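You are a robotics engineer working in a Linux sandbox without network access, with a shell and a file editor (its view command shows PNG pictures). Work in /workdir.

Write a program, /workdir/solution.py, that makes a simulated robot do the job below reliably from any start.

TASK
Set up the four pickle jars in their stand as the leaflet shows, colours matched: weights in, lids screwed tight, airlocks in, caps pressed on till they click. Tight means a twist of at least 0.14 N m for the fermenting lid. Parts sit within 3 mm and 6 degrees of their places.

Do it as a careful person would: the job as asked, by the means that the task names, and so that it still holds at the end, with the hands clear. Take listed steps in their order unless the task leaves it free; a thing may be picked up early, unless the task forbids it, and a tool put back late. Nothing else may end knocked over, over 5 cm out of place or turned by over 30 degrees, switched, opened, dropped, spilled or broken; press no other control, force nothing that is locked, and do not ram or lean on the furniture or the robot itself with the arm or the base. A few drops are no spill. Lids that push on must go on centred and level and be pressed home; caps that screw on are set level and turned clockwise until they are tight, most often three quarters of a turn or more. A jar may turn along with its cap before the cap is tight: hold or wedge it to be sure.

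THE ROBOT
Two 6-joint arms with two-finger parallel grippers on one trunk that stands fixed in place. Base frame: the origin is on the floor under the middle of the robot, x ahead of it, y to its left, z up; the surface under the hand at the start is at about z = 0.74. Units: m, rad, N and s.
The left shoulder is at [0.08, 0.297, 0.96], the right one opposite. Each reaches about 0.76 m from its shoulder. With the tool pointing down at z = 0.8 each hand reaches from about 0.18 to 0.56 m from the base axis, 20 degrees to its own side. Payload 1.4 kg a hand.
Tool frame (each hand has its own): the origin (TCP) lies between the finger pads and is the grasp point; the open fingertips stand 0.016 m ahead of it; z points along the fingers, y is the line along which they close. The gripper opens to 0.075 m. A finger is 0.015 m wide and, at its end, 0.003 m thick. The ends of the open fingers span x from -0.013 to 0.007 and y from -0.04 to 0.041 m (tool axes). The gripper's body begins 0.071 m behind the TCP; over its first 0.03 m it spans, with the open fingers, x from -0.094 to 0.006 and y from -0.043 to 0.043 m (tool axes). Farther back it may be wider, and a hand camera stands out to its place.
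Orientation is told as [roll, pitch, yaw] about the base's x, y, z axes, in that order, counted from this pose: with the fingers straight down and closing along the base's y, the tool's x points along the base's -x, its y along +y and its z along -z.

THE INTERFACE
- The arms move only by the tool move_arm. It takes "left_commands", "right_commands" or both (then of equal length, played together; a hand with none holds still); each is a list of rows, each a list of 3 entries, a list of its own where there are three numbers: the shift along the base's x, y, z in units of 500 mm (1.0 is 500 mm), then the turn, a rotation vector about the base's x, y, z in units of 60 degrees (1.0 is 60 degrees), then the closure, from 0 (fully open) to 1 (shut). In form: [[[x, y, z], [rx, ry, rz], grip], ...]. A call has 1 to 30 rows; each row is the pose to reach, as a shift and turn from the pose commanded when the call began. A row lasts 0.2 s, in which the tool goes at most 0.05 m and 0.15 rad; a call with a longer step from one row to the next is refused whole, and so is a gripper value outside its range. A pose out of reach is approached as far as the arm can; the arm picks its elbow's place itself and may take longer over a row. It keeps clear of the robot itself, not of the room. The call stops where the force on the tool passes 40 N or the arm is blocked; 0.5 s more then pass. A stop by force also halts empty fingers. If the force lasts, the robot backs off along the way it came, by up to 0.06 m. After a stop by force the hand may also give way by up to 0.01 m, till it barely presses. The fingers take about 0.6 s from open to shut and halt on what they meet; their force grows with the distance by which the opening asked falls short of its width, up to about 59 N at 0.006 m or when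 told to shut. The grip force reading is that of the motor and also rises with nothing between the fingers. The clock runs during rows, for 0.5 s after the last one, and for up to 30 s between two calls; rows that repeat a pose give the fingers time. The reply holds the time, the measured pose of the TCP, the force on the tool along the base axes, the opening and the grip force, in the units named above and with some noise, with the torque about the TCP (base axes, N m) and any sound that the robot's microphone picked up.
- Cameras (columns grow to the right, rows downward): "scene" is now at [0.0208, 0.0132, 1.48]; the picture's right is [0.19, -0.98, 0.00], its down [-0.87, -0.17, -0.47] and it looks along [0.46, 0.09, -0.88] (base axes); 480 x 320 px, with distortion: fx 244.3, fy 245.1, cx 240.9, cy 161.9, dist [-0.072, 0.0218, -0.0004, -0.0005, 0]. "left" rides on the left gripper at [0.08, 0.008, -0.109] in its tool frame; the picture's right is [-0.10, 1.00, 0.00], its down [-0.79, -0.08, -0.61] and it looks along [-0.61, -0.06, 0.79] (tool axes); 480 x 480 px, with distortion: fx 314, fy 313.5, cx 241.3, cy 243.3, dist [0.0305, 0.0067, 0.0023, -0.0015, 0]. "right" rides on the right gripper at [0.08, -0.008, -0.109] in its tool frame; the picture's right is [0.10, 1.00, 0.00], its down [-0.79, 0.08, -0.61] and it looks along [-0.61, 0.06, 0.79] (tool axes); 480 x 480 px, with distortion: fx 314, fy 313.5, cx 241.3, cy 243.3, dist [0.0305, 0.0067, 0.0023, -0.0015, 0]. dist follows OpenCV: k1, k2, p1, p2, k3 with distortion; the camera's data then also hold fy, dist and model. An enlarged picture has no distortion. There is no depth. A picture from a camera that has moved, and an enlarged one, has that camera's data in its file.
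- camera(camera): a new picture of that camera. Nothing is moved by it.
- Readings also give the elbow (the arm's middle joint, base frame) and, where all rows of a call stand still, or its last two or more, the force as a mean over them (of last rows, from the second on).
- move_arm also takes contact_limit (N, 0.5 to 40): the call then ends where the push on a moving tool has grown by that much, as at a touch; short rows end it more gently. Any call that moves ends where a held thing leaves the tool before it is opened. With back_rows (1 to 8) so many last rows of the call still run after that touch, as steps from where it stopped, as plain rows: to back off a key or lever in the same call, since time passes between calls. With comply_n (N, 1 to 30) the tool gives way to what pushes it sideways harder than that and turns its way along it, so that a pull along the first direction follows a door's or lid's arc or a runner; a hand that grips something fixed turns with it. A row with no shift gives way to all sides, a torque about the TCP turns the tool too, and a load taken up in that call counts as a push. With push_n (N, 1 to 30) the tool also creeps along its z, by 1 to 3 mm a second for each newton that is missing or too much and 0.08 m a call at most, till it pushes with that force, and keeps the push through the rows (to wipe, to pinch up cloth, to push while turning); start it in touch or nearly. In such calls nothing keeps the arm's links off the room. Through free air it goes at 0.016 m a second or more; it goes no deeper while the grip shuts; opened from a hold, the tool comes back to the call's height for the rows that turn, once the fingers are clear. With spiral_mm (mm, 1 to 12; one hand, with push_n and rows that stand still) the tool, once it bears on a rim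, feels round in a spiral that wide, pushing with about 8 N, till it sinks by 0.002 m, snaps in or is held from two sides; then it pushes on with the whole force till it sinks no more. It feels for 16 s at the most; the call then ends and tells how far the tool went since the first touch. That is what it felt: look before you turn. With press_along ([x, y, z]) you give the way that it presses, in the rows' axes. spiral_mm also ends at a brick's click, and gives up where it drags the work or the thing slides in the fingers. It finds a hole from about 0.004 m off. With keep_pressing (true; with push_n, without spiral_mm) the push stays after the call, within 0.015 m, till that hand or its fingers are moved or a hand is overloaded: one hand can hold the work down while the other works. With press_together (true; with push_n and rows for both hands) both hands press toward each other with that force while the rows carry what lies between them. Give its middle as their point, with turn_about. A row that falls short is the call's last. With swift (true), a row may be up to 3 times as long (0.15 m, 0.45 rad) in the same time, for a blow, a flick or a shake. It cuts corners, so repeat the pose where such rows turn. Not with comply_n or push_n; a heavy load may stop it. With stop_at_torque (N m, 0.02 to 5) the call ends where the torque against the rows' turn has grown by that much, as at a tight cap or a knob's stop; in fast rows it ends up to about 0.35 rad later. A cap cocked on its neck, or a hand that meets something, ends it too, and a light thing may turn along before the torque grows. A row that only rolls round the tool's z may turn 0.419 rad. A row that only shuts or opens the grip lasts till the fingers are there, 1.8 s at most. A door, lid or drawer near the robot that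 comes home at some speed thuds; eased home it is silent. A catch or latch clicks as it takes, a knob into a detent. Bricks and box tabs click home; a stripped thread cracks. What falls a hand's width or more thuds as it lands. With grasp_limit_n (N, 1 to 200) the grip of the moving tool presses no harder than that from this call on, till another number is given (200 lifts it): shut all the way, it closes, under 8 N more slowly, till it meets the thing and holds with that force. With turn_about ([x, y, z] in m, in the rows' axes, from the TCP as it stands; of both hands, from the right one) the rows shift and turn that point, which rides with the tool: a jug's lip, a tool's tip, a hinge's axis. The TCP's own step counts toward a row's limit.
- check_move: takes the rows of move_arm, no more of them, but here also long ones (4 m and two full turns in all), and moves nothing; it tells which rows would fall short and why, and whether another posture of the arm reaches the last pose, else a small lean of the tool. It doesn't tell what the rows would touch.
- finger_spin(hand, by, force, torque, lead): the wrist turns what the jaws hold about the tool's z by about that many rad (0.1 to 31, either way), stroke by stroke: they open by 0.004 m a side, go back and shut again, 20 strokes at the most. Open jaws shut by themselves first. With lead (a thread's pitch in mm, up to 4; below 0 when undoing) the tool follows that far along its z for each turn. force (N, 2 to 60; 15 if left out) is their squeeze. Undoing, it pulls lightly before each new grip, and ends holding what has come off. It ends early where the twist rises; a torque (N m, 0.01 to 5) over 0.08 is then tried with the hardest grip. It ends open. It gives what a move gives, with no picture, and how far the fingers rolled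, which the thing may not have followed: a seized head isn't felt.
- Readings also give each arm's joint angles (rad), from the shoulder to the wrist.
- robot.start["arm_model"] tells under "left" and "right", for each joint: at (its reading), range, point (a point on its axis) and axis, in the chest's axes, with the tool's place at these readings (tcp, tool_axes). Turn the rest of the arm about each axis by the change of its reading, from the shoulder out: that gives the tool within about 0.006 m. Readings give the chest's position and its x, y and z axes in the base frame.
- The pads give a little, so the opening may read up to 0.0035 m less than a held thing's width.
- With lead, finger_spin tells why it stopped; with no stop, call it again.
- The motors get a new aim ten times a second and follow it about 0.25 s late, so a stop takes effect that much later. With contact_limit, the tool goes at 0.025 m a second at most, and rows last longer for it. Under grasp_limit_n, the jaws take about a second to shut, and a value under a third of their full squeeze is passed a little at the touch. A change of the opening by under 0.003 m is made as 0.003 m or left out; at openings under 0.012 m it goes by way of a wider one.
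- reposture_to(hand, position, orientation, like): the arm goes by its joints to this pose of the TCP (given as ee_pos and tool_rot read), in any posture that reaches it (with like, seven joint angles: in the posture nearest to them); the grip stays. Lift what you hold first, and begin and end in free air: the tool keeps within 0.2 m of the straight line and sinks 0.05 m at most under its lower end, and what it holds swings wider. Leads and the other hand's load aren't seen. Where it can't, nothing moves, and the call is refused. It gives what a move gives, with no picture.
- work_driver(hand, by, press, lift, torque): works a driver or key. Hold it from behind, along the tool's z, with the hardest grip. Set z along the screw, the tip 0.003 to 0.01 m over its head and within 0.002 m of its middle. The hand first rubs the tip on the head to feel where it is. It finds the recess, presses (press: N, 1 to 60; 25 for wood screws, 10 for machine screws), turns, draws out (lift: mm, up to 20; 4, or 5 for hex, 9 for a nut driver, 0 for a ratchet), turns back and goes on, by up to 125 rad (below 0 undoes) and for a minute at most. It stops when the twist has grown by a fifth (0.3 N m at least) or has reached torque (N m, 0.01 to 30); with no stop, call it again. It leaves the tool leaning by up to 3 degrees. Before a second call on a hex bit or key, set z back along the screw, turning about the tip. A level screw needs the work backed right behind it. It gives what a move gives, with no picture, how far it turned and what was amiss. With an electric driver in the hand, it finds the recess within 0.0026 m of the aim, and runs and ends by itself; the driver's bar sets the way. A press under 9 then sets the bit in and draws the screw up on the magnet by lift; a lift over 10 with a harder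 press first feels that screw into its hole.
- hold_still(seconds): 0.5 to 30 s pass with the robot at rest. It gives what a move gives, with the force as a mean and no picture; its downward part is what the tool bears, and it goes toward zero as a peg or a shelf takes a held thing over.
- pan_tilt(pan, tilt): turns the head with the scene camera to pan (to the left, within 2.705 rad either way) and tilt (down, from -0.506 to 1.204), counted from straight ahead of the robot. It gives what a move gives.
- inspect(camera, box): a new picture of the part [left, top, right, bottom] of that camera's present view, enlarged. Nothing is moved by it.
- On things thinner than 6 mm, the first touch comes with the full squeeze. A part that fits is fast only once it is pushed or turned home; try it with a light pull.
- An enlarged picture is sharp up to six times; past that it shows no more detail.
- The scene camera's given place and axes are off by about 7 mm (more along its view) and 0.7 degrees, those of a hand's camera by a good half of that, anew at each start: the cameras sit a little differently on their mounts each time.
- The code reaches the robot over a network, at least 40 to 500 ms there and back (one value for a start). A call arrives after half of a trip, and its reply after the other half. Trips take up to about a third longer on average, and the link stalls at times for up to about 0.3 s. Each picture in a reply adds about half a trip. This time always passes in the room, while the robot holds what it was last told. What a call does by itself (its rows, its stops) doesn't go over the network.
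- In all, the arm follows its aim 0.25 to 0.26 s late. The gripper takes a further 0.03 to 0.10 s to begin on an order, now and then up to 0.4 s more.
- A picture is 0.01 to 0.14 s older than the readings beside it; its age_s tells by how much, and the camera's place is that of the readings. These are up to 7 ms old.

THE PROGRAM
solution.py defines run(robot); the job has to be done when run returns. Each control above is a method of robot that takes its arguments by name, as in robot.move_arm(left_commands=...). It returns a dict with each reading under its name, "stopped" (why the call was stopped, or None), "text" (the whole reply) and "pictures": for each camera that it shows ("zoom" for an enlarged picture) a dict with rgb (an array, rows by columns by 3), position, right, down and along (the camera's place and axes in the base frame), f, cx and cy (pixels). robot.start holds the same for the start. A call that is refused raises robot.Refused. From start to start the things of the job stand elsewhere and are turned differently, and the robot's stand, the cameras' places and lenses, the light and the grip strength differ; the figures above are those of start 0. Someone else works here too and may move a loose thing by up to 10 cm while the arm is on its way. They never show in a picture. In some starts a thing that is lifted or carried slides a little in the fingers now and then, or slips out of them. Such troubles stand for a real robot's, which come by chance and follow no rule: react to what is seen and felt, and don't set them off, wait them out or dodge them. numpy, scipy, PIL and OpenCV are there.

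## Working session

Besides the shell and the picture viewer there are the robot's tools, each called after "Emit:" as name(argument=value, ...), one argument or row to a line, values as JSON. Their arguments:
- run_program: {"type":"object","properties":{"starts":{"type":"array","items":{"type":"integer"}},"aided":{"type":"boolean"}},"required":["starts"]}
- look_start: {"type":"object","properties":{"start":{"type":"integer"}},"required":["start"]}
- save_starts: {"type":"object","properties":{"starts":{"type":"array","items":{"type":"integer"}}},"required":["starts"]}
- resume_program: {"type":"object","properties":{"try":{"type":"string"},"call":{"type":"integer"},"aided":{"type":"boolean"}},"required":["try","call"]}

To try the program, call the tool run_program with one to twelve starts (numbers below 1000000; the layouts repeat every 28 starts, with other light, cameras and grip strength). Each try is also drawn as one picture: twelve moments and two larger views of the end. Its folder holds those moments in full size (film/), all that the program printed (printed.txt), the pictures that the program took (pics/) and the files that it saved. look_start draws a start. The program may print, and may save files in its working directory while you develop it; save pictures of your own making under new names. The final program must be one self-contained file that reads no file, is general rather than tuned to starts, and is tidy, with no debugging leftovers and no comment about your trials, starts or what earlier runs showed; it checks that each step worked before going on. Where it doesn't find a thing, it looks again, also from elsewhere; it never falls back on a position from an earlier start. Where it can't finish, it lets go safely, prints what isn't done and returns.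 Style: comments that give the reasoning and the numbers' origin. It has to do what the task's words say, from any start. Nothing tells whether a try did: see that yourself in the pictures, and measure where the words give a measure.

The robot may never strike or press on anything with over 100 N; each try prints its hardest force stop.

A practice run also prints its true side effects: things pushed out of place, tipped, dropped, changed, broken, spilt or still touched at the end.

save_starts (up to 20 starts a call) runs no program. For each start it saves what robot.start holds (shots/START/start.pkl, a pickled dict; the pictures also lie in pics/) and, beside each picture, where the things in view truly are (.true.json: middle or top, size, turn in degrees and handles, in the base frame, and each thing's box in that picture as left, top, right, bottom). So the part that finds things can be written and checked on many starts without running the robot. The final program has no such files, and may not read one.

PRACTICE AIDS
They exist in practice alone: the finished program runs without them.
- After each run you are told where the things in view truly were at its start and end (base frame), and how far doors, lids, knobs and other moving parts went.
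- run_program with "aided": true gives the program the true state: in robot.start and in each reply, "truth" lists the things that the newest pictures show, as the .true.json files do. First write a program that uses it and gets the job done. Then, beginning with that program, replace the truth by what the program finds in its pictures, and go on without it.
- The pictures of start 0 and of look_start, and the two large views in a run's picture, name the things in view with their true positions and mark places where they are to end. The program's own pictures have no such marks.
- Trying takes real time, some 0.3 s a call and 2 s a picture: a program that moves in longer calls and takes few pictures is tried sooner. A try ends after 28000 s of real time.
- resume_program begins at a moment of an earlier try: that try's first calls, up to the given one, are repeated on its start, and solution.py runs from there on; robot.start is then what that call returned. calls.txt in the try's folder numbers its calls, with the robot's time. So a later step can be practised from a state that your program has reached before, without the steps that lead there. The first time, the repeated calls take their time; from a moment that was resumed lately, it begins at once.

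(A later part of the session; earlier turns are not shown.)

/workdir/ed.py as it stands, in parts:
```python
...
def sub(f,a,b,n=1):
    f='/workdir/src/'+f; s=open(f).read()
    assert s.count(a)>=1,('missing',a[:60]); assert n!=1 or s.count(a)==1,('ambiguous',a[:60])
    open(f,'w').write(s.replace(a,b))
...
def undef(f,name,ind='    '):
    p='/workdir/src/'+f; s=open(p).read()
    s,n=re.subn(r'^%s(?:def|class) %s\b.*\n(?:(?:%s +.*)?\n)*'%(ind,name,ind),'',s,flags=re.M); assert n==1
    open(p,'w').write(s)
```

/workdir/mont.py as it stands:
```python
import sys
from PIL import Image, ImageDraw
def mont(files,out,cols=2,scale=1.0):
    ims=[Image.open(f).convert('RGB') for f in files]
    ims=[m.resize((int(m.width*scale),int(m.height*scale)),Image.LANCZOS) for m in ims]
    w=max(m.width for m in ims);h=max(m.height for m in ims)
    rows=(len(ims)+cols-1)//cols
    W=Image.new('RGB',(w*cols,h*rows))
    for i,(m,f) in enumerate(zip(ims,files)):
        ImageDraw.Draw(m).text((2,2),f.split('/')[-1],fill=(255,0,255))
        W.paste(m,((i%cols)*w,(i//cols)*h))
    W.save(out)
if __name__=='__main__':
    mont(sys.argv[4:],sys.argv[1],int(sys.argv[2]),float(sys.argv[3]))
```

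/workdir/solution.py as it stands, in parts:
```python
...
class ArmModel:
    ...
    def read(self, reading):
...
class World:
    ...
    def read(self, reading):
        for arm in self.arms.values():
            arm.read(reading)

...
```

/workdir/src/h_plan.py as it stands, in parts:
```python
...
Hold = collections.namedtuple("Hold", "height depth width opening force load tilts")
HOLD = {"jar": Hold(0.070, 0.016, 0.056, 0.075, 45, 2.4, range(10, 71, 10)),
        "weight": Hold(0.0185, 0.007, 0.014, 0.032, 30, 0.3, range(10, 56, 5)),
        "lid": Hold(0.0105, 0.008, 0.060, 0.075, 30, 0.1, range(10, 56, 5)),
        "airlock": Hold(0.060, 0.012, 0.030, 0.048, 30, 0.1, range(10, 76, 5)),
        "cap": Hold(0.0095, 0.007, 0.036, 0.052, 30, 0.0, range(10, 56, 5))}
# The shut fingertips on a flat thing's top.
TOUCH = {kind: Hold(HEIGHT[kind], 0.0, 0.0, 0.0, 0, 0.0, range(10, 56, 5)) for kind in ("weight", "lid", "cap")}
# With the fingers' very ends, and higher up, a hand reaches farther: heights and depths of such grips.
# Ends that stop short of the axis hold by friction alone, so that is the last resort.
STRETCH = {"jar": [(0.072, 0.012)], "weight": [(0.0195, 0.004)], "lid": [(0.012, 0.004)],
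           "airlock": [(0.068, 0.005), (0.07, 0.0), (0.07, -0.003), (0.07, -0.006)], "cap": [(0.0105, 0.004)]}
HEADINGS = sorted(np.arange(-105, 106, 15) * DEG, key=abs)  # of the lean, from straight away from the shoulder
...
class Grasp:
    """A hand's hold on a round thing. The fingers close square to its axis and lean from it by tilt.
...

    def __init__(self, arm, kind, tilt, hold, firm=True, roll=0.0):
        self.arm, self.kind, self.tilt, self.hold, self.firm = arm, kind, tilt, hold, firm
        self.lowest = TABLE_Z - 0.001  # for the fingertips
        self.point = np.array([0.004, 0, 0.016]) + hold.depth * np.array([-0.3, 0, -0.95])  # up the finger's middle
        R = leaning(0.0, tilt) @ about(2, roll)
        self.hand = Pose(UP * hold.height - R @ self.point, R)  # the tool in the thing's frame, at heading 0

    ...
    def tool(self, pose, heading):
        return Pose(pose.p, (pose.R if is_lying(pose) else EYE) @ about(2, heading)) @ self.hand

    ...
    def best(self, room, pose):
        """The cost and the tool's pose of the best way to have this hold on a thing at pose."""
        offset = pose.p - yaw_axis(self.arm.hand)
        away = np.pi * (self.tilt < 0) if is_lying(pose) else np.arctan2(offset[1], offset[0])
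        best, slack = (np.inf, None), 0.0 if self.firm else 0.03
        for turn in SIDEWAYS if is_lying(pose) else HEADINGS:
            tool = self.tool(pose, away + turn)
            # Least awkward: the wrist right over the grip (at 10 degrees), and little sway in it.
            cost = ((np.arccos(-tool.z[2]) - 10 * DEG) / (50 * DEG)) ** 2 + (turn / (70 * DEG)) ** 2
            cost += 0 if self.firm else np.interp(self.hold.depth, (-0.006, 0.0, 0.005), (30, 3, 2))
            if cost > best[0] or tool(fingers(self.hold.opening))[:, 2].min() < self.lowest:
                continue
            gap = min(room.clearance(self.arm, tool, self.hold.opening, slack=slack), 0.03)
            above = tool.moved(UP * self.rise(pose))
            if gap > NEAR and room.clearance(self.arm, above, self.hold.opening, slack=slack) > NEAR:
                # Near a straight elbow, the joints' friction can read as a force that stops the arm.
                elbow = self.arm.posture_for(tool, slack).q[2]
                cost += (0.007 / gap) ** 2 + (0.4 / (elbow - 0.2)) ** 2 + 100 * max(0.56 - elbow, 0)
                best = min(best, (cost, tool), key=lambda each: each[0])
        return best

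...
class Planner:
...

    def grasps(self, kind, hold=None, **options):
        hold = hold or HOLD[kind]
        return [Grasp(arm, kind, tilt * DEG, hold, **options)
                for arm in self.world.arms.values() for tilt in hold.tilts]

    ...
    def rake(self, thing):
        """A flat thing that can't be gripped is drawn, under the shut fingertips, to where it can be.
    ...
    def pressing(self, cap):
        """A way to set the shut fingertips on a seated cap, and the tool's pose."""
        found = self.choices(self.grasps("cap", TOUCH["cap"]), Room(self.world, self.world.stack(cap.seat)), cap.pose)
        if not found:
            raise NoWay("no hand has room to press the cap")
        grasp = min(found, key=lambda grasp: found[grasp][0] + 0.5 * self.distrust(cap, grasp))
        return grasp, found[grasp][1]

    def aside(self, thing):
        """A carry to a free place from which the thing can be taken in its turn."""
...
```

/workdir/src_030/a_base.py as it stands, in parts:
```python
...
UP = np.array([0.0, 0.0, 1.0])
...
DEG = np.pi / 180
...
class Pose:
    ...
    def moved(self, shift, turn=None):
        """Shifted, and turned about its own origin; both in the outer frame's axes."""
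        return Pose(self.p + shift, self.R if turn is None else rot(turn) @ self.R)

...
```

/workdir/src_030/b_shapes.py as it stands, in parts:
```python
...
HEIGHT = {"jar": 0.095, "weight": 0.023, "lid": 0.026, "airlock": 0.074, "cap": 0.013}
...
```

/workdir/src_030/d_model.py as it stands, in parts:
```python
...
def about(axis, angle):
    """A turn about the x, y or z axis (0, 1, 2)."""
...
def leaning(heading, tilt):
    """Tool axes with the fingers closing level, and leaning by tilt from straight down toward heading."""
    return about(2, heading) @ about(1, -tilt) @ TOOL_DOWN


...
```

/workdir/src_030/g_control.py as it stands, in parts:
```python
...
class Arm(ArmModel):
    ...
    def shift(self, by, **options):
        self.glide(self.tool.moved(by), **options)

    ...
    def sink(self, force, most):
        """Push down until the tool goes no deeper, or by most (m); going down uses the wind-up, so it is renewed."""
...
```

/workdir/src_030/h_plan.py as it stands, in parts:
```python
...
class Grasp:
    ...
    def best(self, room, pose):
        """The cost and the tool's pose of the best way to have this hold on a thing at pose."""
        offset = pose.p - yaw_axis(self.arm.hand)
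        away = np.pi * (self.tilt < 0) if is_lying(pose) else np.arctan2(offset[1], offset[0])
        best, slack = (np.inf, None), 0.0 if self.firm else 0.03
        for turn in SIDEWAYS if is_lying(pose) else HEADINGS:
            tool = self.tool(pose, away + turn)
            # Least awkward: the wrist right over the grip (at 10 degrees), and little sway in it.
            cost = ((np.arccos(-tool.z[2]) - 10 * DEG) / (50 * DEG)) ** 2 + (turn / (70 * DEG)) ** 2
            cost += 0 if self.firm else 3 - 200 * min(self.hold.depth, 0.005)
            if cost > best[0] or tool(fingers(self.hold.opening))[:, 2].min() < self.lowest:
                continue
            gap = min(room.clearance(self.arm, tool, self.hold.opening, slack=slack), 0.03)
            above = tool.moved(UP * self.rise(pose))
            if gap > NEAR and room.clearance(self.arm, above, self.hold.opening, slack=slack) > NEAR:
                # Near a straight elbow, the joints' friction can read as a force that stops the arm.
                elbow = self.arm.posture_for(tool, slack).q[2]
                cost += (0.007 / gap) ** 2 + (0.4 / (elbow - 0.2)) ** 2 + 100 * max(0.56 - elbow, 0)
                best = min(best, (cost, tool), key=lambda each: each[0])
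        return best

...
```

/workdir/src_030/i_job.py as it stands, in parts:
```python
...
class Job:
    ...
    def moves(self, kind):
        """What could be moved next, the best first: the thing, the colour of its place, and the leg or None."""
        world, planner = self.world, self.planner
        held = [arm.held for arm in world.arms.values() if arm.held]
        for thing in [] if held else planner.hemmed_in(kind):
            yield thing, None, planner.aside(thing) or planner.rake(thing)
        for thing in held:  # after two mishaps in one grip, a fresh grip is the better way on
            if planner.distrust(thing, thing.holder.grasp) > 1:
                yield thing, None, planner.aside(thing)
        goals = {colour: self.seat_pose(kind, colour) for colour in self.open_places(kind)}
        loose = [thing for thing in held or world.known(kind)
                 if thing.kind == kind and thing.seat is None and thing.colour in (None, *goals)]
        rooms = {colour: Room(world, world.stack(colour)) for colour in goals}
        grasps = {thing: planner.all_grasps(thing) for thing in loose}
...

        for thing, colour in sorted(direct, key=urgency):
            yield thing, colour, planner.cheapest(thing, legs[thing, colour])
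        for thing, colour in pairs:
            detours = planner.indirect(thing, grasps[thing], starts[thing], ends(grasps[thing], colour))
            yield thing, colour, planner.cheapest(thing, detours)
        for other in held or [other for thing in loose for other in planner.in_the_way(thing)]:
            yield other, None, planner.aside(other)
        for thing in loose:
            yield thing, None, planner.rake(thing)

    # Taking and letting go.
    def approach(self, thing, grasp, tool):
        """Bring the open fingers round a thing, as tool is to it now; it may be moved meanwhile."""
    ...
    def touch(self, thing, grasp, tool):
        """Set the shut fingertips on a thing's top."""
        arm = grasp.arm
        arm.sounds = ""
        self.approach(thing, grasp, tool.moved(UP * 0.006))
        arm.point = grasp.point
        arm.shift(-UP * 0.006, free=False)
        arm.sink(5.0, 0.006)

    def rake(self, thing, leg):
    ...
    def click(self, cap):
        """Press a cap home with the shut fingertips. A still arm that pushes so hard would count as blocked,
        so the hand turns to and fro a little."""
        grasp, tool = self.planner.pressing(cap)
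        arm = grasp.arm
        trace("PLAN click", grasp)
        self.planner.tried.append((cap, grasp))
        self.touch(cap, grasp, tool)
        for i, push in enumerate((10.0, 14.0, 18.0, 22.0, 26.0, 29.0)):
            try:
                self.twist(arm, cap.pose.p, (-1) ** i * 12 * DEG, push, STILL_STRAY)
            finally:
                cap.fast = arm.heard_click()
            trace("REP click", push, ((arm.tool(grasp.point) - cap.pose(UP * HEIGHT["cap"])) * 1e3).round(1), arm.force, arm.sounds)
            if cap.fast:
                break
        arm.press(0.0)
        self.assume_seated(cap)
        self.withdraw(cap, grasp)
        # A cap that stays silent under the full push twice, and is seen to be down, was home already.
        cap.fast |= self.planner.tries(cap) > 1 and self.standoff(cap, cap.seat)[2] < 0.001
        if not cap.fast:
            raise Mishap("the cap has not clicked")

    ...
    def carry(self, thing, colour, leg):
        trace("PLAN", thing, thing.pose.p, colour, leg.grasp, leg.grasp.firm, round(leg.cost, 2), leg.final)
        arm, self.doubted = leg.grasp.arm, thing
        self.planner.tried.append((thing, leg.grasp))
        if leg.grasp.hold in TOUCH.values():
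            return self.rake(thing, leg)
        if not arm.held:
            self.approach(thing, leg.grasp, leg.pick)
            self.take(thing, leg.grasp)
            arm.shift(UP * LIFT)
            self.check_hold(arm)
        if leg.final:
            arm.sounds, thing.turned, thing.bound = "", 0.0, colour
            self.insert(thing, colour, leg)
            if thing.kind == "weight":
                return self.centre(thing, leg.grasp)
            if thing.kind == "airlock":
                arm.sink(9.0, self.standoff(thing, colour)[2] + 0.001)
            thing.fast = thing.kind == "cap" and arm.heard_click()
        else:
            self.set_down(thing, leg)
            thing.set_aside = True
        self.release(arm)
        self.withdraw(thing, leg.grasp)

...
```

```bash
cd /workdir; cat mk.py; cat lint.py; cat xs.py
```

```text
"""mk.py final | mk.py exp.py [run call]  (exp.py defines main(robot); with run+call, STATE holds the snapshot)"""
import sys,glob,re,pickle,base64
s=''.join(open(f).read() for f in sorted(glob.glob('/workdir/src/*.py')))
if sys.argv[1]=='final':
    s=re.sub(r'^ *(trace|snapshot|check|record)\(.*\n','',s,flags=re.M)
else:
    s=s.replace('\ndef run(robot):','\ndef run_job(robot):')+open('dev.py').read()+open(sys.argv[1]).read(); n=0
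    if len(sys.argv)>2:
        n=int(sys.argv[3]); s+='\nSTATE=%r\n'%base64.b64encode(pickle.load(open(f'runs/{sys.argv[2]}/states.pkl','rb'))[n]).decode()
    s+=f'\ndef run(robot): harness(robot,main,{n})\n'
compile(s,'solution.py','exec'); open('/workdir/solution.py','w').write(s)
import ast,re,collections
s=open('/workdir/solution.py').read(); t=ast.parse(s)
words=collections.Counter(re.findall(r'[A-Za-z_]\w*',s))
for n in ast.walk(t):
    if isinstance(n,(ast.FunctionDef,ast.ClassDef)) and words[n.name]<2 and not n.name.startswith('__'): print('unused def',n.name)
    if isinstance(n,ast.FunctionDef):
        st={x.id for x in ast.walk(n) if isinstance(x,ast.Name) and isinstance(x.ctx,ast.Store)}|{a.arg for a in n.args.args}
        ld={x.id for x in ast.walk(n) if isinstance(x,ast.Name) and isinstance(x.ctx,ast.Load)}
        if st-ld-{'_','self'}: print(n.name,'unused',st-ld-{'_','self'})
at=lambda c:{x.attr for x in ast.walk(t) if isinstance(x,ast.Attribute) and isinstance(x.ctx,c)}
print('attrs never read',at(ast.Store)-at(ast.Load))
print('globals',[x.id for n in t.body if isinstance(n,ast.Assign) for x in ast.walk(n) if isinstance(x,ast.Name) and isinstance(x.ctx,ast.Store) and words[x.id]<2])
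print(re.findall(r'.*\b(?:trace|snapshot|record|truth|pickle\.|open\().*',s))
# dev test: only the farthest airlock (aside) or weight (rake, then aside)
def main(robot):
    j=Job(robot); j.recover(); w=j.world; snapshot(j)
    al,we=(max(w.known(k),key=lambda t:norm((t.pose.p-yaw_axis('left'))[:2])) for k in('airlock','weight'))
    r=lambda t:round(norm((w.arms['left'].base.inv()(t.pose.p)-yaw_axis('left'))[:2]),4)
    t=al if r(al)>0.72 else we
    for i in range(4):
        try:
            if not j.sure: j.recover()
            if t is we and i==0: leg=j.planner.rake(t)
            else: leg=j.planner.aside(t)
            print(t,r(t),leg and (leg.grasp,leg.grasp.hold.depth,round(float(leg.cost),1),(leg.pose.p-t.pose.p).round(3)))
            if not leg: break
            j.carry(t,None,leg)
            if not(t is we and i==0): break
        except j.troubles as e:
            trace('MISHAP',e); print(e); j.sure=False
            j.recover()
            if t.local is None: break
_take=Job.take
def take(s,thing,grasp):
    arm=grasp.arm; w=s.world
    trace('REP pre',w.robot.n+1,(arm.tool.inv()(thing.pose(UP*grasp.hold.height))*1e3).round(1))
    w.enlarge(arm,[140,130,340,330]); w.through_head(thing.pose(UP*0.07),6)
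    if grasp.hold.depth<=0:
        arm.open_to(0.036); w.enlarge(arm,[140,130,340,330])
        arm.grip(3); arm.grip(3); w.enlarge(arm,[140,130,340,330]); print('light',arm.width)
        grasp.hold=grasp.hold._replace(force=5)
    _take(s,thing,grasp)
Job.take=take
```

```bash
cd /workdir && for r in 032_start172 032_start228; do echo == $r; grep -n "REP pre\|PLAN\|MISHAP\|light" runs/$r/trace.txt | cut -c1-200 | head; ls runs/$r | grep '^p0' | tail -40 | tr '\n' ' '; done
```

```text
== 032_start172
257:36 PLAN airlock [0.8161 0.4381 0.74  ] None left 72 False 69.19 False
278:49 REP pre 50 [16.7  0.9 23.2]
279:57 MISHAP the grip on the airlock is 0 mm wide
p0004.jpg p0005.jpg p0006.jpg p0007.jpg p0008.jpg p0009.jpg p0010.jpg p0012.jpg p0014.jpg p0016.jpg p0018.jpg p0020.jpg p0022.jpg p0025.jpg p0027.jpg p0029.jpg p0031.jpg p0033.jpg p0035.jpg p0039.jpg p0040.jpg p0043.jpg p0050.jpg p0051.jpg p0053.jpg p0056.jpg p0061.jpg p0062.jpg p0063.jpg p0064.jpg p0065.jpg p0066.jpg == 032_start228
262:36 PLAN airlock [0.8102 0.4334 0.74  ] None left 76 False 50.33 False
283:49 REP pre 50 [ 2.4 -2.4 25.6]
284:57 MISHAP the grip on the airlock is 0 mm wide
p0004.jpg p0005.jpg p0006.jpg p0007.jpg p0008.jpg p0009.jpg p0010.jpg p0012.jpg p0014.jpg p0016.jpg p0018.jpg p0020.jpg p0022.jpg p0025.jpg p0027.jpg p0029.jpg p0031.jpg p0033.jpg p0035.jpg p0039.jpg p0040.jpg p0043.jpg p0050.jpg p0051.jpg p0053.jpg p0056.jpg p0061.jpg p0062.jpg p0063.jpg p0064.jpg p0065.jpg p0066.jpg 
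```

```bash
cd /workdir && python3 mont.py /tmp/m.png 4 0.6 runs/032_start172/p0050.jpg runs/032_start172/p0051.jpg runs/032_start172/p0053.jpg runs/032_start172/p0056.jpg runs/032_start228/p0050.jpg runs/032_start228/p0051.jpg runs/032_start228/p0053.jpg runs/032_start228/p0056.jpg && python3 -c "
from PIL import Image; print(Image.open('/tmp/m.png').size)"
```

```text
(1152, 576)
```

View /tmp/m.png

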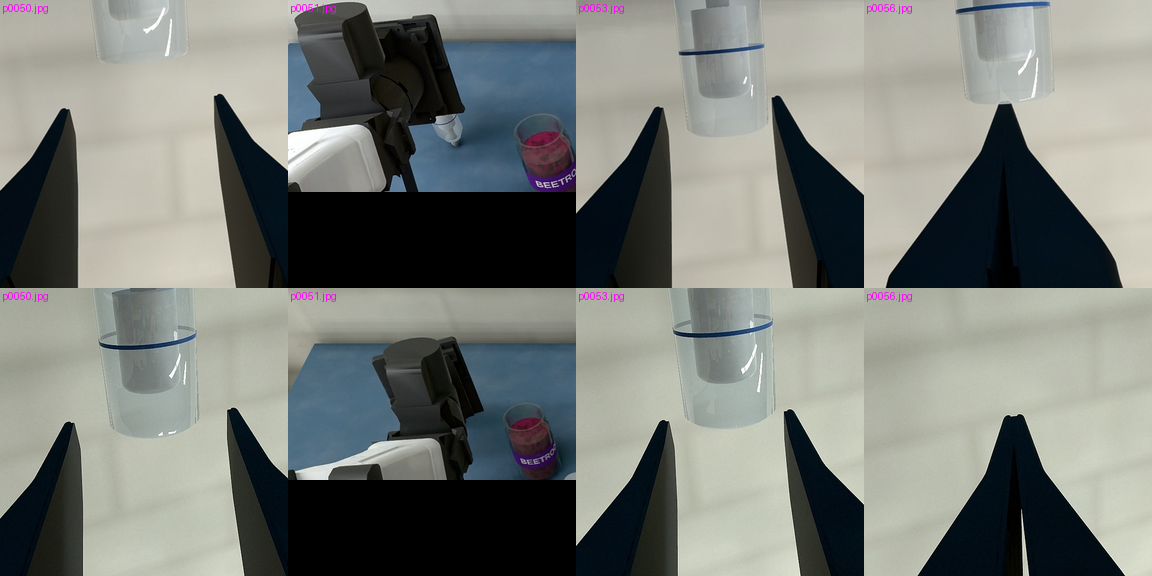

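```bash
cd /workdir && cat ed.py && cat > /tmp/a.py <<'EOF'
from ed import *
H,J='src/h_plan.py','src/i_job.py'
sub(H,'''# The shut fingertips on a flat thing's top.
TOUCH = {kind: Hold(HEIGHT[kind], 0.0, 0.0, 0.0, 0, 0.0, range(10, 56, 5)) for kind in ("weight", "lid", "cap")}
''','''TOUCH = Hold(HEIGHT["cap"], 0.0, 0.0, 0.0, 0, 0.0, range(10, 56, 5))  # the shut fingertips on a cap's top
''')
sub(H,"# Ends that stop short of the axis hold by friction alone, so that is the last resort.\n","")
sub(H,", (0.07, -0.003), (0.07, -0.006)]","]")
sub(H,"np.interp(self.hold.depth, (-0.006, 0.0, 0.005), (30, 3, 2))","3 - 200 * min(self.hold.depth, 0.005)")
sub(H,"firm=True, roll=0.0):","firm=True):")
sub(H,"R = leaning(0.0, tilt) @ about(2, roll)","R = leaning(0.0, tilt)")
undef(H,'rake')
sub(H,'self.grasps("cap", TOUCH["cap"])','self.grasps("cap", TOUCH)')
sub(H,'''    def grasps(self, kind, hold=None, **options):
        hold = hold or HOLD[kind]
        return [Grasp(arm, kind, tilt * DEG, hold, **options)
                for arm in self.world.arms.values() for tilt in hold.tilts]''','''    def grasps(self, kind, hold=None, firm=True):
        hold = hold or HOLD[kind]
        return [Grasp(arm, kind, tilt * DEG, hold, firm) for arm in self.world.arms.values() for tilt in hold.tilts]''')
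undef(J,'rake'); undef(J,'touch')
sub(J,"planner.aside(thing) or planner.rake(thing)","planner.aside(thing)")
sub(J,'''        for thing in loose:
            yield thing, None, planner.rake(thing)
''','')
sub(J,'''        if leg.grasp.hold in TOUCH.values():
            return self.rake(thing, leg)
''','')
sub(J,'''        self.touch(cap, grasp, tool)
''','''        arm.sounds = ""
        self.approach(cap, grasp, tool.moved(UP * 0.006))
        arm.point = grasp.point
        arm.shift(-UP * 0.006, free=False)
        arm.sink(5.0, 0.006)
''')
EOF
python3 - < /tmp/a.py && diff -r src src_030 | head -150
```

```text
"""ed.py: replace a whole def/class-method by name. usage: from ed import *; sub(file, old, new); redef(file, new_source)"""
import re
def sub(f,a,b,n=1):
    f='/workdir/src/'+f; s=open(f).read()
    assert s.count(a)>=1,('missing',a[:60]); assert n!=1 or s.count(a)==1,('ambiguous',a[:60])
    open(f,'w').write(s.replace(a,b))
def redef(f,src,after=None):
    """replace each def in src (same indentation) or insert it after def `after`"""
    p='/workdir/src/'+f; s=open(p).read()
    src=src.strip('\n'); ind=re.match(r' *',src).group()
    for part in re.split(r'\n+(?=%s(?:def|class) )'%ind,src):
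        name=re.match(r' *(?:def|class) (\w+)',part).group(1)
        def span(n):
            ms=list(re.finditer(r'^%s(?:def|class) %s\b.*\n(?:(?:%s +.*)?\n)*'%(ind,n,ind),s,re.M))
            assert len(ms)<=1,('ambiguous',n)
            return (ms[0].start(),ms[0].start()+len(ms[0].group().rstrip('\n'))) if ms else None
        m=span(name)
        if m: s=s[:m[0]]+part+s[m[1]:]
        else:
            m=span(after); assert m,('no place for',name); s=s[:m[1]]+('\n\n' if ind else '\n\n\n')+part+s[m[1]:]
        after=name
    open(p,'w').write(s)
def undef(f,name,ind='    '):
    p='/workdir/src/'+f; s=open(p).read()
    s,n=re.subn(r'^%s(?:def|class) %s\b.*\n(?:(?:%s +.*)?\n)*'%(ind,name,ind),'',s,flags=re.M); assert n==1
    open(p,'w').write(s)Traceback (most recent call last):
  File "<stdin>", line 3, in <module>
  File "/workdir/ed.py", line 4, in sub
    f='/workdir/src/'+f; s=open(f).read()
                           ~~~~^^^
FileNotFoundError: [Errno 2] No such file or directory: '/workdir/src/src/h_plan.py'
```

```bash
cd /workdir && sed -i "s#'src/h_plan.py','src/i_job.py'#'h_plan.py','i_job.py'#" /tmp/a.py && python3 - < /tmp/a.py && diff -r src src_030 | grep -v '^>' | head -90
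```

```text
diff -r src/f_survey.py src_030/f_survey.py
228,230c228
<         # A held airlock may have the leaflet behind it, against which its clear shell hardly shows.
<         faint = thing.kind == "airlock" and thing.holder is camera
<         bounds = (0.62, 0.75) if thing is self.stand else (0.33 if faint else SEEN, 0.65)
---
diff -r src/h_plan.py src_030/h_plan.py
18c18,19
< TOUCH = Hold(HEIGHT["cap"], 0.0, 0.0, 0.0, 0, 0.0, range(10, 56, 5))  # the shut fingertips on a cap's top
---
81c82
<     def __init__(self, arm, kind, tilt, hold, firm=True):
---
85c86
<         R = leaning(0.0, tilt)
---
195c196
<     def grasps(self, kind, hold=None, firm=True):
---
197c198,199
<         return [Grasp(arm, kind, tilt * DEG, hold, firm) for arm in self.world.arms.values() for tilt in hold.tilts]
---
204c206
<             tilts = usual.tilts[-1] + np.array([-5, -3.5, -2.5, -1.5, 0, 1.5])
---
261a264,282
275c296
<         found = self.choices(self.grasps("cap", TOUCH), Room(self.world, self.world.stack(cap.seat)), cap.pose)
---
diff -r src/i_job.py src_030/i_job.py
183c183
<             yield thing, None, planner.aside(thing)
---
213a214,215
319a322,339
400,404c420
<         arm.sounds = ""
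<         self.approach(cap, grasp, tool.moved(UP * 0.006))
<         arm.point = grasp.point
<         arm.shift(-UP * 0.006, free=False)
<         arm.sink(5.0, 0.006)
---
493a510,511
```

```bash
cd /workdir && cat src/a_base.py src/g_control.py; cat fk.py | head -70
```

```text
"""Sets up four pickle jars in their stand, in the leaflet's order: jars, weights, lids, airlocks, caps.

The arms' readings are off by more than these parts' play, so everything is placed by sight: known
shapes are fitted to the edges in the pictures, and one filter learns from these fits where the things,
the cameras and the hands truly are. Each step is checked by sight, touch or sound. After a mishap the
program looks round again and goes on from what it finds.

Units are m, rad, N and s; poses are in the base frame unless said otherwise.
"""

import collections
import copy
import functools
import itertools

import cv2
import numpy as np
from scipy.spatial.transform import Rotation

TABLE_Z = 0.74
UP = np.array([0.0, 0.0, 1.0])
EYE = np.eye(3)
DEG = np.pi / 180
COLOURS = ("green", "red", "yellow", "purple")  # the stand's labels, in their order
TOOL_DOWN = np.diag([-1.0, 1.0, -1.0])  # the tool's axes at roll = pitch = yaw = 0


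def rot(vector):
    return Rotation.from_rotvec(vector).as_matrix()


def rotvec(matrix):
    return Rotation.from_matrix(matrix).as_rotvec()


def norm(vector):
    return float(np.linalg.norm(vector))


def unit(vectors):
    return vectors / (np.linalg.norm(vectors, axis=-1, keepdims=True) + 1e-12)


def skew(v):
    return np.array([[0, -v[2], v[1]], [v[2], 0, -v[0]], [-v[1], v[0], 0.0]])


def swing(a, b):
    """The smallest turn (a rotation vector) that takes direction a to direction b."""
    axis = np.cross(a, b)
    return unit(axis) * np.arctan2(norm(axis), a @ b)


class Pose:
    """A rigid frame: origin p and axes R (in columns)."""

    def __init__(self, p=(0, 0, 0), R=EYE):
        self.p, self.R = np.array(p, float), np.array(R, float)

    def __matmul__(self, other):
        return Pose(self.p + self.R @ other.p, self.R @ other.R)

    def __call__(self, points):
        return np.asarray(points) @ self.R.T + self.p

    @property
    def z(self):
        return self.R[:, 2]

    def inv(self):
        return Pose(-self.R.T @ self.p, self.R.T)

    def moved(self, shift, turn=None):
        """Shifted, and turned about its own origin; both in the outer frame's axes."""
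        return Pose(self.p + shift, self.R if turn is None else rot(turn) @ self.R)

    def nudged(self, twist):
        return self.moved(twist[:3], twist[3:])

    def twist_to(self, other):
        return np.r_[other.p - self.p, rotvec(other.R @ self.R.T)]

    def turned_about(self, point, turn):
        R = rot(turn)
        return Pose(point + R @ (self.p - point), R @ self.R)


# ------------------------------------------------------------------------------------------------
# Moving an arm. Its joints are soft springs with friction, so each command is the wanted angle,
# plus the lag that friction will cause, plus the wind-up that gives a wanted force.
# ------------------------------------------------------------------------------------------------

STIFFNESS = np.array([80.0, 80, 80, 10, 10, 10])  # N m per rad, from pressing on the table
# From moves in free air: how far each joint stops short (rad, and rad per N m that it bears), and how exactly.
LAG, LAG_PER_TORQUE = np.array([3, 2.5, 1.5, 5, 3, 2.5]) * 1e-3, 1.1e-3
SCATTER = np.array([1.5, 3, 4, 4, 2, 2]) * 1e-3
# How far (m) the command may lie off the tool when a call ends; beyond, the robot calls the arm blocked.
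STILL_STRAY, TURNING_STRAY = 0.08, 0.13
SUBSETS = [list(some) for count in range(1, 7) for some in itertools.combinations(range(6), count)]


class Mishap(Exception):
    """A step did not go as planned; the job looks again and goes on from what it finds."""


class NoWay(Mishap):
    """There is no free way to a pose; nothing has moved."""


class Arm(ArmModel):
    def __init__(self, world, hand, reading):
        super().__init__(world.belief, hand, reading)
        self.world, self.aim, self.aim_known = world, self.read_pose(reading), True
        self.command, self.closure, self.push, self.sounds = self.q, 0.0, 0.0, ""
        self.held = self.grasp = None
        self.point = np.zeros(3)  # where, in the tool's frame, loads and pushes act
        self.slant = 0.0  # how far a push may lean away from the wrist: newtons outward for each one down
        self.way = np.zeros(6)  # from -1 to 1: which way each joint is leaning on its friction
        self.friction = np.ones(6)  # of each joint, against the usual

    def send(self, commands, **options):
        """Play these joint commands, a row each, with more rows where a step would be too long."""
        poses, last = [], self.aim
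        for command in commands:
            step = last.twist_to(Posture(self.hand, command).tool)
            parts = int(max(norm(step[:3]) / 0.042, norm(step[3:]) / 0.13)) + 1  # within a row's 0.05 m and 0.15 rad
            poses += [last.nudged(step * (i + 1) / parts) for i in range(parts)]
            last = poses[-1]
        self.command = commands[-1]
        for first in range(0, len(poses), 30):
            twists = [self.aim.twist_to(pose) for pose in poses[first:first + 30]]
            rows = [[list(twist[:3] / 0.5), list(twist[3:] / (60 * DEG)), self.closure] for twist in twists]
            reply = self.world.robot.move_arm(**{self.hand + "_commands": rows}, **options)
            self.world.read(reply)
            self.aim = self.aim.nudged(twists[-1])
            self.sounds += str(reply.get("heard", ""))
            if reply["stopped"] or "out of reach" in reply["text"]:
                trace("STOP", reply["stopped"], self.width, self.force)
                self.aim, self.command, self.aim_known = self.read_pose(reply), self.q, False
                self.way[:] = self.push = self.slant = 0.0
                raise Mishap(reply["stopped"] or f"a pose was out of the {self.hand} arm's reach")

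    def wind_up(self, q, push):
        """What the joints need beyond q to bear the load, and to push down with so many newtons."""
        posture = Posture(self.hand, q)
        point = posture.tool(self.point)
        lever = point - posture.points[3]
        outward = unit(lever * [1, 1, 0]) * min(self.slant, norm(lever[:2]) / max(-lever[2], 0.01))
        return (self.load * UP + push * (outward - UP)) @ posture.slopes(point)[:3] / STIFFNESS

    def most_push(self, stray):
        """The push at which the command lies so far off the tool."""
        off = Posture(self.hand, self.q + self.wind_up(self.q, 20.0)).tool.p - Posture(self.hand, self.q).tool.p
        return 20.0 * stray / norm(off)

    def pushes(self, force, stray, rows=0):
        """A push for each row: by 3 N a row to force, held for a moment, then eased to what may last."""
        change = 3.0 * np.arange(1, 1 + max(rows, int(abs(force - self.push) / 3) + 1 + 2 * (force > 0)))
        easing = np.arange(force - 3, self.most_push(stray) - 3, -3.0)
        return np.r_[self.push + np.clip(force - self.push, -change, change), easing]

    def paced(self, rows, most):
        """Rows are put in between where shoulder or elbow would turn by over most (rad), since they lag unevenly.
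        An elbow that is straightened fast sets the whole arm swinging, so that is done slowly."""
        rows = np.vstack([np.r_[self.q, self.push], rows])
        stretching, paced = rows[:, 2].min() < STRETCHED, []
        for a, b in zip(rows, rows[1:]):
            elbow = 0.035 if stretching and min(a[2], b[2]) < 1.0 else most
            paced += list(np.linspace(a, b, 2 + int(max(abs(b[1] - a[1]) / most, abs(b[2] - a[2]) / elbow)))[1:])
        return paced

    def drive(self, path, push=0.0, free=True, most=0.15):
        """Go through these joint readings. In free air, where the arm ends tells its friction."""
        commands, last = [], self.q
        for row in self.paced(np.c_[path, np.broadcast_to(push, len(path))], most):
            q, self.push = row[:6], row[6]
            self.way = np.clip(self.way + (q - last) / 0.002, -1, 1)
            lag = LAG + LAG_PER_TORQUE * np.abs(Posture(self.hand, q).gravity(self.load))
            commands.append(np.clip(q + self.way * self.friction * lag + self.wind_up(q, self.push), END_LOW, END_HIGH))
            last = q
        record("from", self.hand, self.q, np.array(path), np.array(commands), self.load, push, free)
        self.send(commands + commands[-1:])
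        self.slant *= self.push > 0
        record("to", self.hand, self.q, self.force, self.torque, self.way.copy())
        if free:
            short = np.clip((last - self.q) * np.trunc(self.way) / lag, -1, 1)
            self.friction = np.clip(self.friction + 0.1 * short, 0.5, 2.0)
        trace("  drive", self.hand, len(commands), "short", np.round((last - self.q) * 1e3), "xyz", np.round((Posture(self.hand, last).tool.p - Posture(self.hand, self.q).tool.p) * 1e3, 1), "F", self.force, self.torque, "w", self.width, self.sounds)

    def follow(self, tools, **options):
        self.drive([self.joints(tool) for tool in tools], **options)

    def glide(self, goal, pace=0.012, **options):
        """A short, straight move of the tool, slower at both ends."""
        twist = self.tool.twist_to(goal)
        parts = eased(max(norm(twist[:3]) / pace, norm(twist[3:]) / 0.08))
        self.follow([self.tool.nudged(twist * part) for part in parts], most=5 * pace, **options)

    def shift(self, by, **options):
        self.glide(self.tool.moved(by), **options)

    def settle(self, local, goal, across, upright=0.002):
        """Bring a frame that rides with the tool (local) to goal, within across (m) sideways.

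        A joint that slips stops a little anywhere, so only those are moved that gain more than they add."""
        goal = self.attainable(goal @ local.inv()) @ local
        scale = 1 / np.array([across, across, upright, DEG, DEG, 3 * DEG])
        for _ in range(6):
            now = self.tool @ local
            error = scale * now.twist_to(goal)
            if norm(error) < 1.3:
                break
            slopes = scale[:, None] * self.posture.slopes(self.base.inv()(now.p))
            best, least = None, error @ error
            for some in SUBSETS:
                step = np.zeros(6)
                step[some] = np.linalg.lstsq(slopes[:, some], error, rcond=None)[0]
                cost = (norm(error - slopes @ step) ** 2 + norm(slopes[:, some] * SCATTER[some]) ** 2
                        + step @ step / 0.05 ** 2)
                if cost < least:
                    best, least = step, cost
            if best is None:
                break
            self.way = np.sign(best)
            self.drive([self.q + best])
        trace("  settled", np.round((self.tool @ local).twist_to(goal) * ([1e3] * 3 + [57] * 3), 1))

    def press(self, force):
        """Push straight down from where the tool is with so many newtons."""
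        self.way[:] = 0
        pushes = self.pushes(force, STILL_STRAY)
        self.drive([self.q] * len(pushes), push=pushes, free=False)

    def sink(self, force, most):
        """Push down until the tool goes no deeper, or by most (m); going down uses the wind-up, so it is renewed."""
        floor = self.tool.p[2] - most
        for _ in range(5):
            height = self.tool.p[2]
            self.press(force)
            if height - self.tool.p[2] < 0.001 or self.tool.p[2] < floor:
                break

    def rest(self, seconds):
        self.world.read(self.world.robot.hold_still(seconds=seconds))

    def open_to(self, width):
        self.closure = float(np.clip(1 - width / FULL_WIDTH, 0, 1))
        self.send([self.command] * 3)

    def grip(self, force):
        self.closure = 1.0
        self.send([self.command] * 7, grasp_limit_n=force)

    def heard_click(self):
        return "snap" in self.sounds or "click" in self.sounds

    def find_aim(self):
        """After a stop, the commanded pose is known only roughly; a move by joints sets it anew."""
        if not self.aim_known:
            self.aim = Posture(self.hand, self.q).tool
            angles = Rotation.from_matrix(self.aim.R @ TOOL_DOWN).as_euler("xyz")
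            reply = self.world.robot.reposture_to(hand=self.hand, position=list(self.aim.p), orientation=list(angles))
            self.world.read(reply)
            self.aim_known = True


def eased(steps):
    """Shares of a way, about that many, closer together at both ends."""
    count = int(np.ceil(steps * 1.3 + 0.5))
    part = np.arange(1, count + 1) / count
    return part - 0.6 * np.sin(2 * np.pi * part) / (2 * np.pi) * (count > 2)
"""kinematic fake: tests planning/logic, no vision. fk.py N (saved layout) or RUN (state after begin)"""
from sn import *
import glob
class Fake:
    Refused=RuntimeError
    def __init__(s,start):
        s.start=start; s.r={k:v for k,v in s.start.items() if k!='pictures'}; s.calls=0; s.rows=0; s.goal=None; s.w=0; s.maxpush=0
    def move_arm(s,**k):
        s.calls+=1
        for h in SIDE:
            rows=k.get(h+'_commands')
            if not rows: continue
            h0=h
            s.rows+=len(rows); a=s.job.world.arms[h]; last=np.zeros(6)
            for r in rows:
                t=np.r_[np.array(r[0])*0.5,np.array(r[1])*60*DEG]
                assert norm((t-last)[:3])<0.05 and norm(rotvec(rot(t[3:])@rot(last[3:]).T))<0.15,(t,last); last=t
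            q=s.goal if s.goal is not None else a.q; s.goal=None
            p=Posture(h,q).tool
            s.r[h+'_ee_pos']=p.p; s.r[h+'_tool_rot']=Rotation.from_matrix(p.R@TOOL_DOWN).as_euler('xyz')
            s.r[h+'_width']=s.w if rows[-1][2]==1 else 0.075*(1-rows[-1][2]); s.r[h+'_ft_torque']=[0,0,0.3*(s.job.doubted is not None and s.job.doubted.turned>5.5)]
        return dict(s.r,stopped=None,text='',heard='snap' if s.maxpush>12 else '')
_drive=Arm.drive
def drive(self,path,*a,**k):
    self.world.robot.goal=path[-1]; self.world.robot.maxpush=np.max(k.get('push',0)); _drive(self,path,*a,**k)
Arm.drive=drive
def layout(n):
    T=[]
    for f in glob.glob(f'shots/{n}/pics/*.true.json'):
        for t in json.load(open(f))['things']:
            if not any(u['centre']==t['centre'] for u in T): T.append(t)
    return T
def make(n):
    if n.isdigit():
        R=Fake(pickle.load(open(f'shots/{n}/start.pkl','rb'))); j=Job(R); W=j.world; R.job=j
        j.park(W.arms.values())
        for k,c,p in truth_scene(layout(n)):
            t=next(t for t in W.things if t.kind==k and t.local is None and (c is None or t.colour==c)); t.put(p,np.zeros((6,6)))
    else:
        run,_,k=n.partition('@'); k=int(k or min(pickle.load(open(f'runs/{run}/states.pkl','rb')))); j=state(run,k); L=log(run)
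        R=Fake(next(L[i][2] for i in range(k,0,-1) if 'left_ee_pos' in L[i][2])); j.robot=j.world.robot=R; R.job=j
    for a in j.world.arms.values(): a.slant=0.0
    for t in j.world.things: t.turned=getattr(t,"turned",0.0); t.misses=0; t.set_aside=False
    if j.world.rack and j.world.rack.top>0.765: j.world.rack.top=0.758; k=np.argmin(j.world.rack.half); j.world.rack.half[k]=0.022; j.world.rack.middle[0]+=0.004
    j.look=lambda arm,things,*a,**k:{t:True for t in things}
    _take=j.take
    def take(thing,g): R.w=HOLD[thing.kind].width; return _take(thing,g)
    j.take=take
    return R,j
def trial(n):
    R,j=make(n); t0=time.time(); out=[]
    _app=j.approach; _sd=j.set_down
    def app(t,g,tool): out.append(f"{'s' if t.seat else t.kind[0]}{g.arm.hand[0].upper()}{g.tilt/DEG:.0f}"); return _app(t,g,tool)
    def sd(t,l): out[-1]+="*"; return _sd(t,l)
    _rk=j.rake
    def rk(t,l): _rk(t,l); out[-1]+=f"~{norm(l.put.p-l.pick.p):.2f}"
    j.rake=rk
    j.approach=app; j.set_down=sd
    for kind in SEAT:
        try:
            for _ in range(20):
                if j.open_places(kind): j.step(kind); j.planner.tried.clear()
        except Mishap as e:
            left=[t.pose.p[:2].round(3) for t in j.world.known(kind) if not t.seat]
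            if left: out.append(f'!! {e} {left}')
    return f"{n} {' '.join(out)} | {R.calls} {R.rows} {round(time.time()-t0)}s"
if __name__=='__main__':
    from multiprocessing import Pool
    for line in Pool(min(8,len(sys.argv)-1)).imap(trial,sys.argv[1:]): print(line)
```

```bash
cd /workdir && python3 - <<'EOF'
s=open('fk.py').read()
a=s.index("    _rk=j.rake"); b=s.index("    j.approach=app")
open('fk.py','w').write(s[:a]+s[b:])
EOF
python3 mk.py final && python3 lint.py && wc solution.py && awk 'length>121' solution.py | wc -l && timeout 550 python3 fk.py 4 8 11 22 | cut -c1-420; rm -rf src_033; cp -r src src_033
```

```text
attrs never read set()
globals []
['        radius = min(70, 2 * np.sqrt(np.trace((2 * expected + thing.freedom())[:3, :3]) / 2) * picture.f / distance)', '        """Large corrections are not linear, so a first pass only brings an arm\'s model near the truth.']
  2350  15027 123123 solution.py
0
4 jL20 jR20 jR50 jL50 wL15 wL20 wL25 wL30 lL25 sL10 lR50 sL10 aL20 aL20 cR40 sL25 | 264 2252 17s
8 jL20 jL20 jL40 jR50 wL15 wL20 wL30 wL55 lL25 sL20 lL45 sL10 aL20 aL25 cR40 sL30 | 265 2213 17s
11 jR20 jL30 jR40 jL50 wL20 wR20 wL25 wL55 lL25 sL15 lR30 sL25 aL20 aL30 cR35 sL35 | 280 2362 17s
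22 jL20 jR20 jR20 jR40 wL15 wL15 wL20 wL55 lR30 sL10 lL30 sL10 aL15 aL20 cL30 sL15 cR35 sL20 | 288 2305 17s
```

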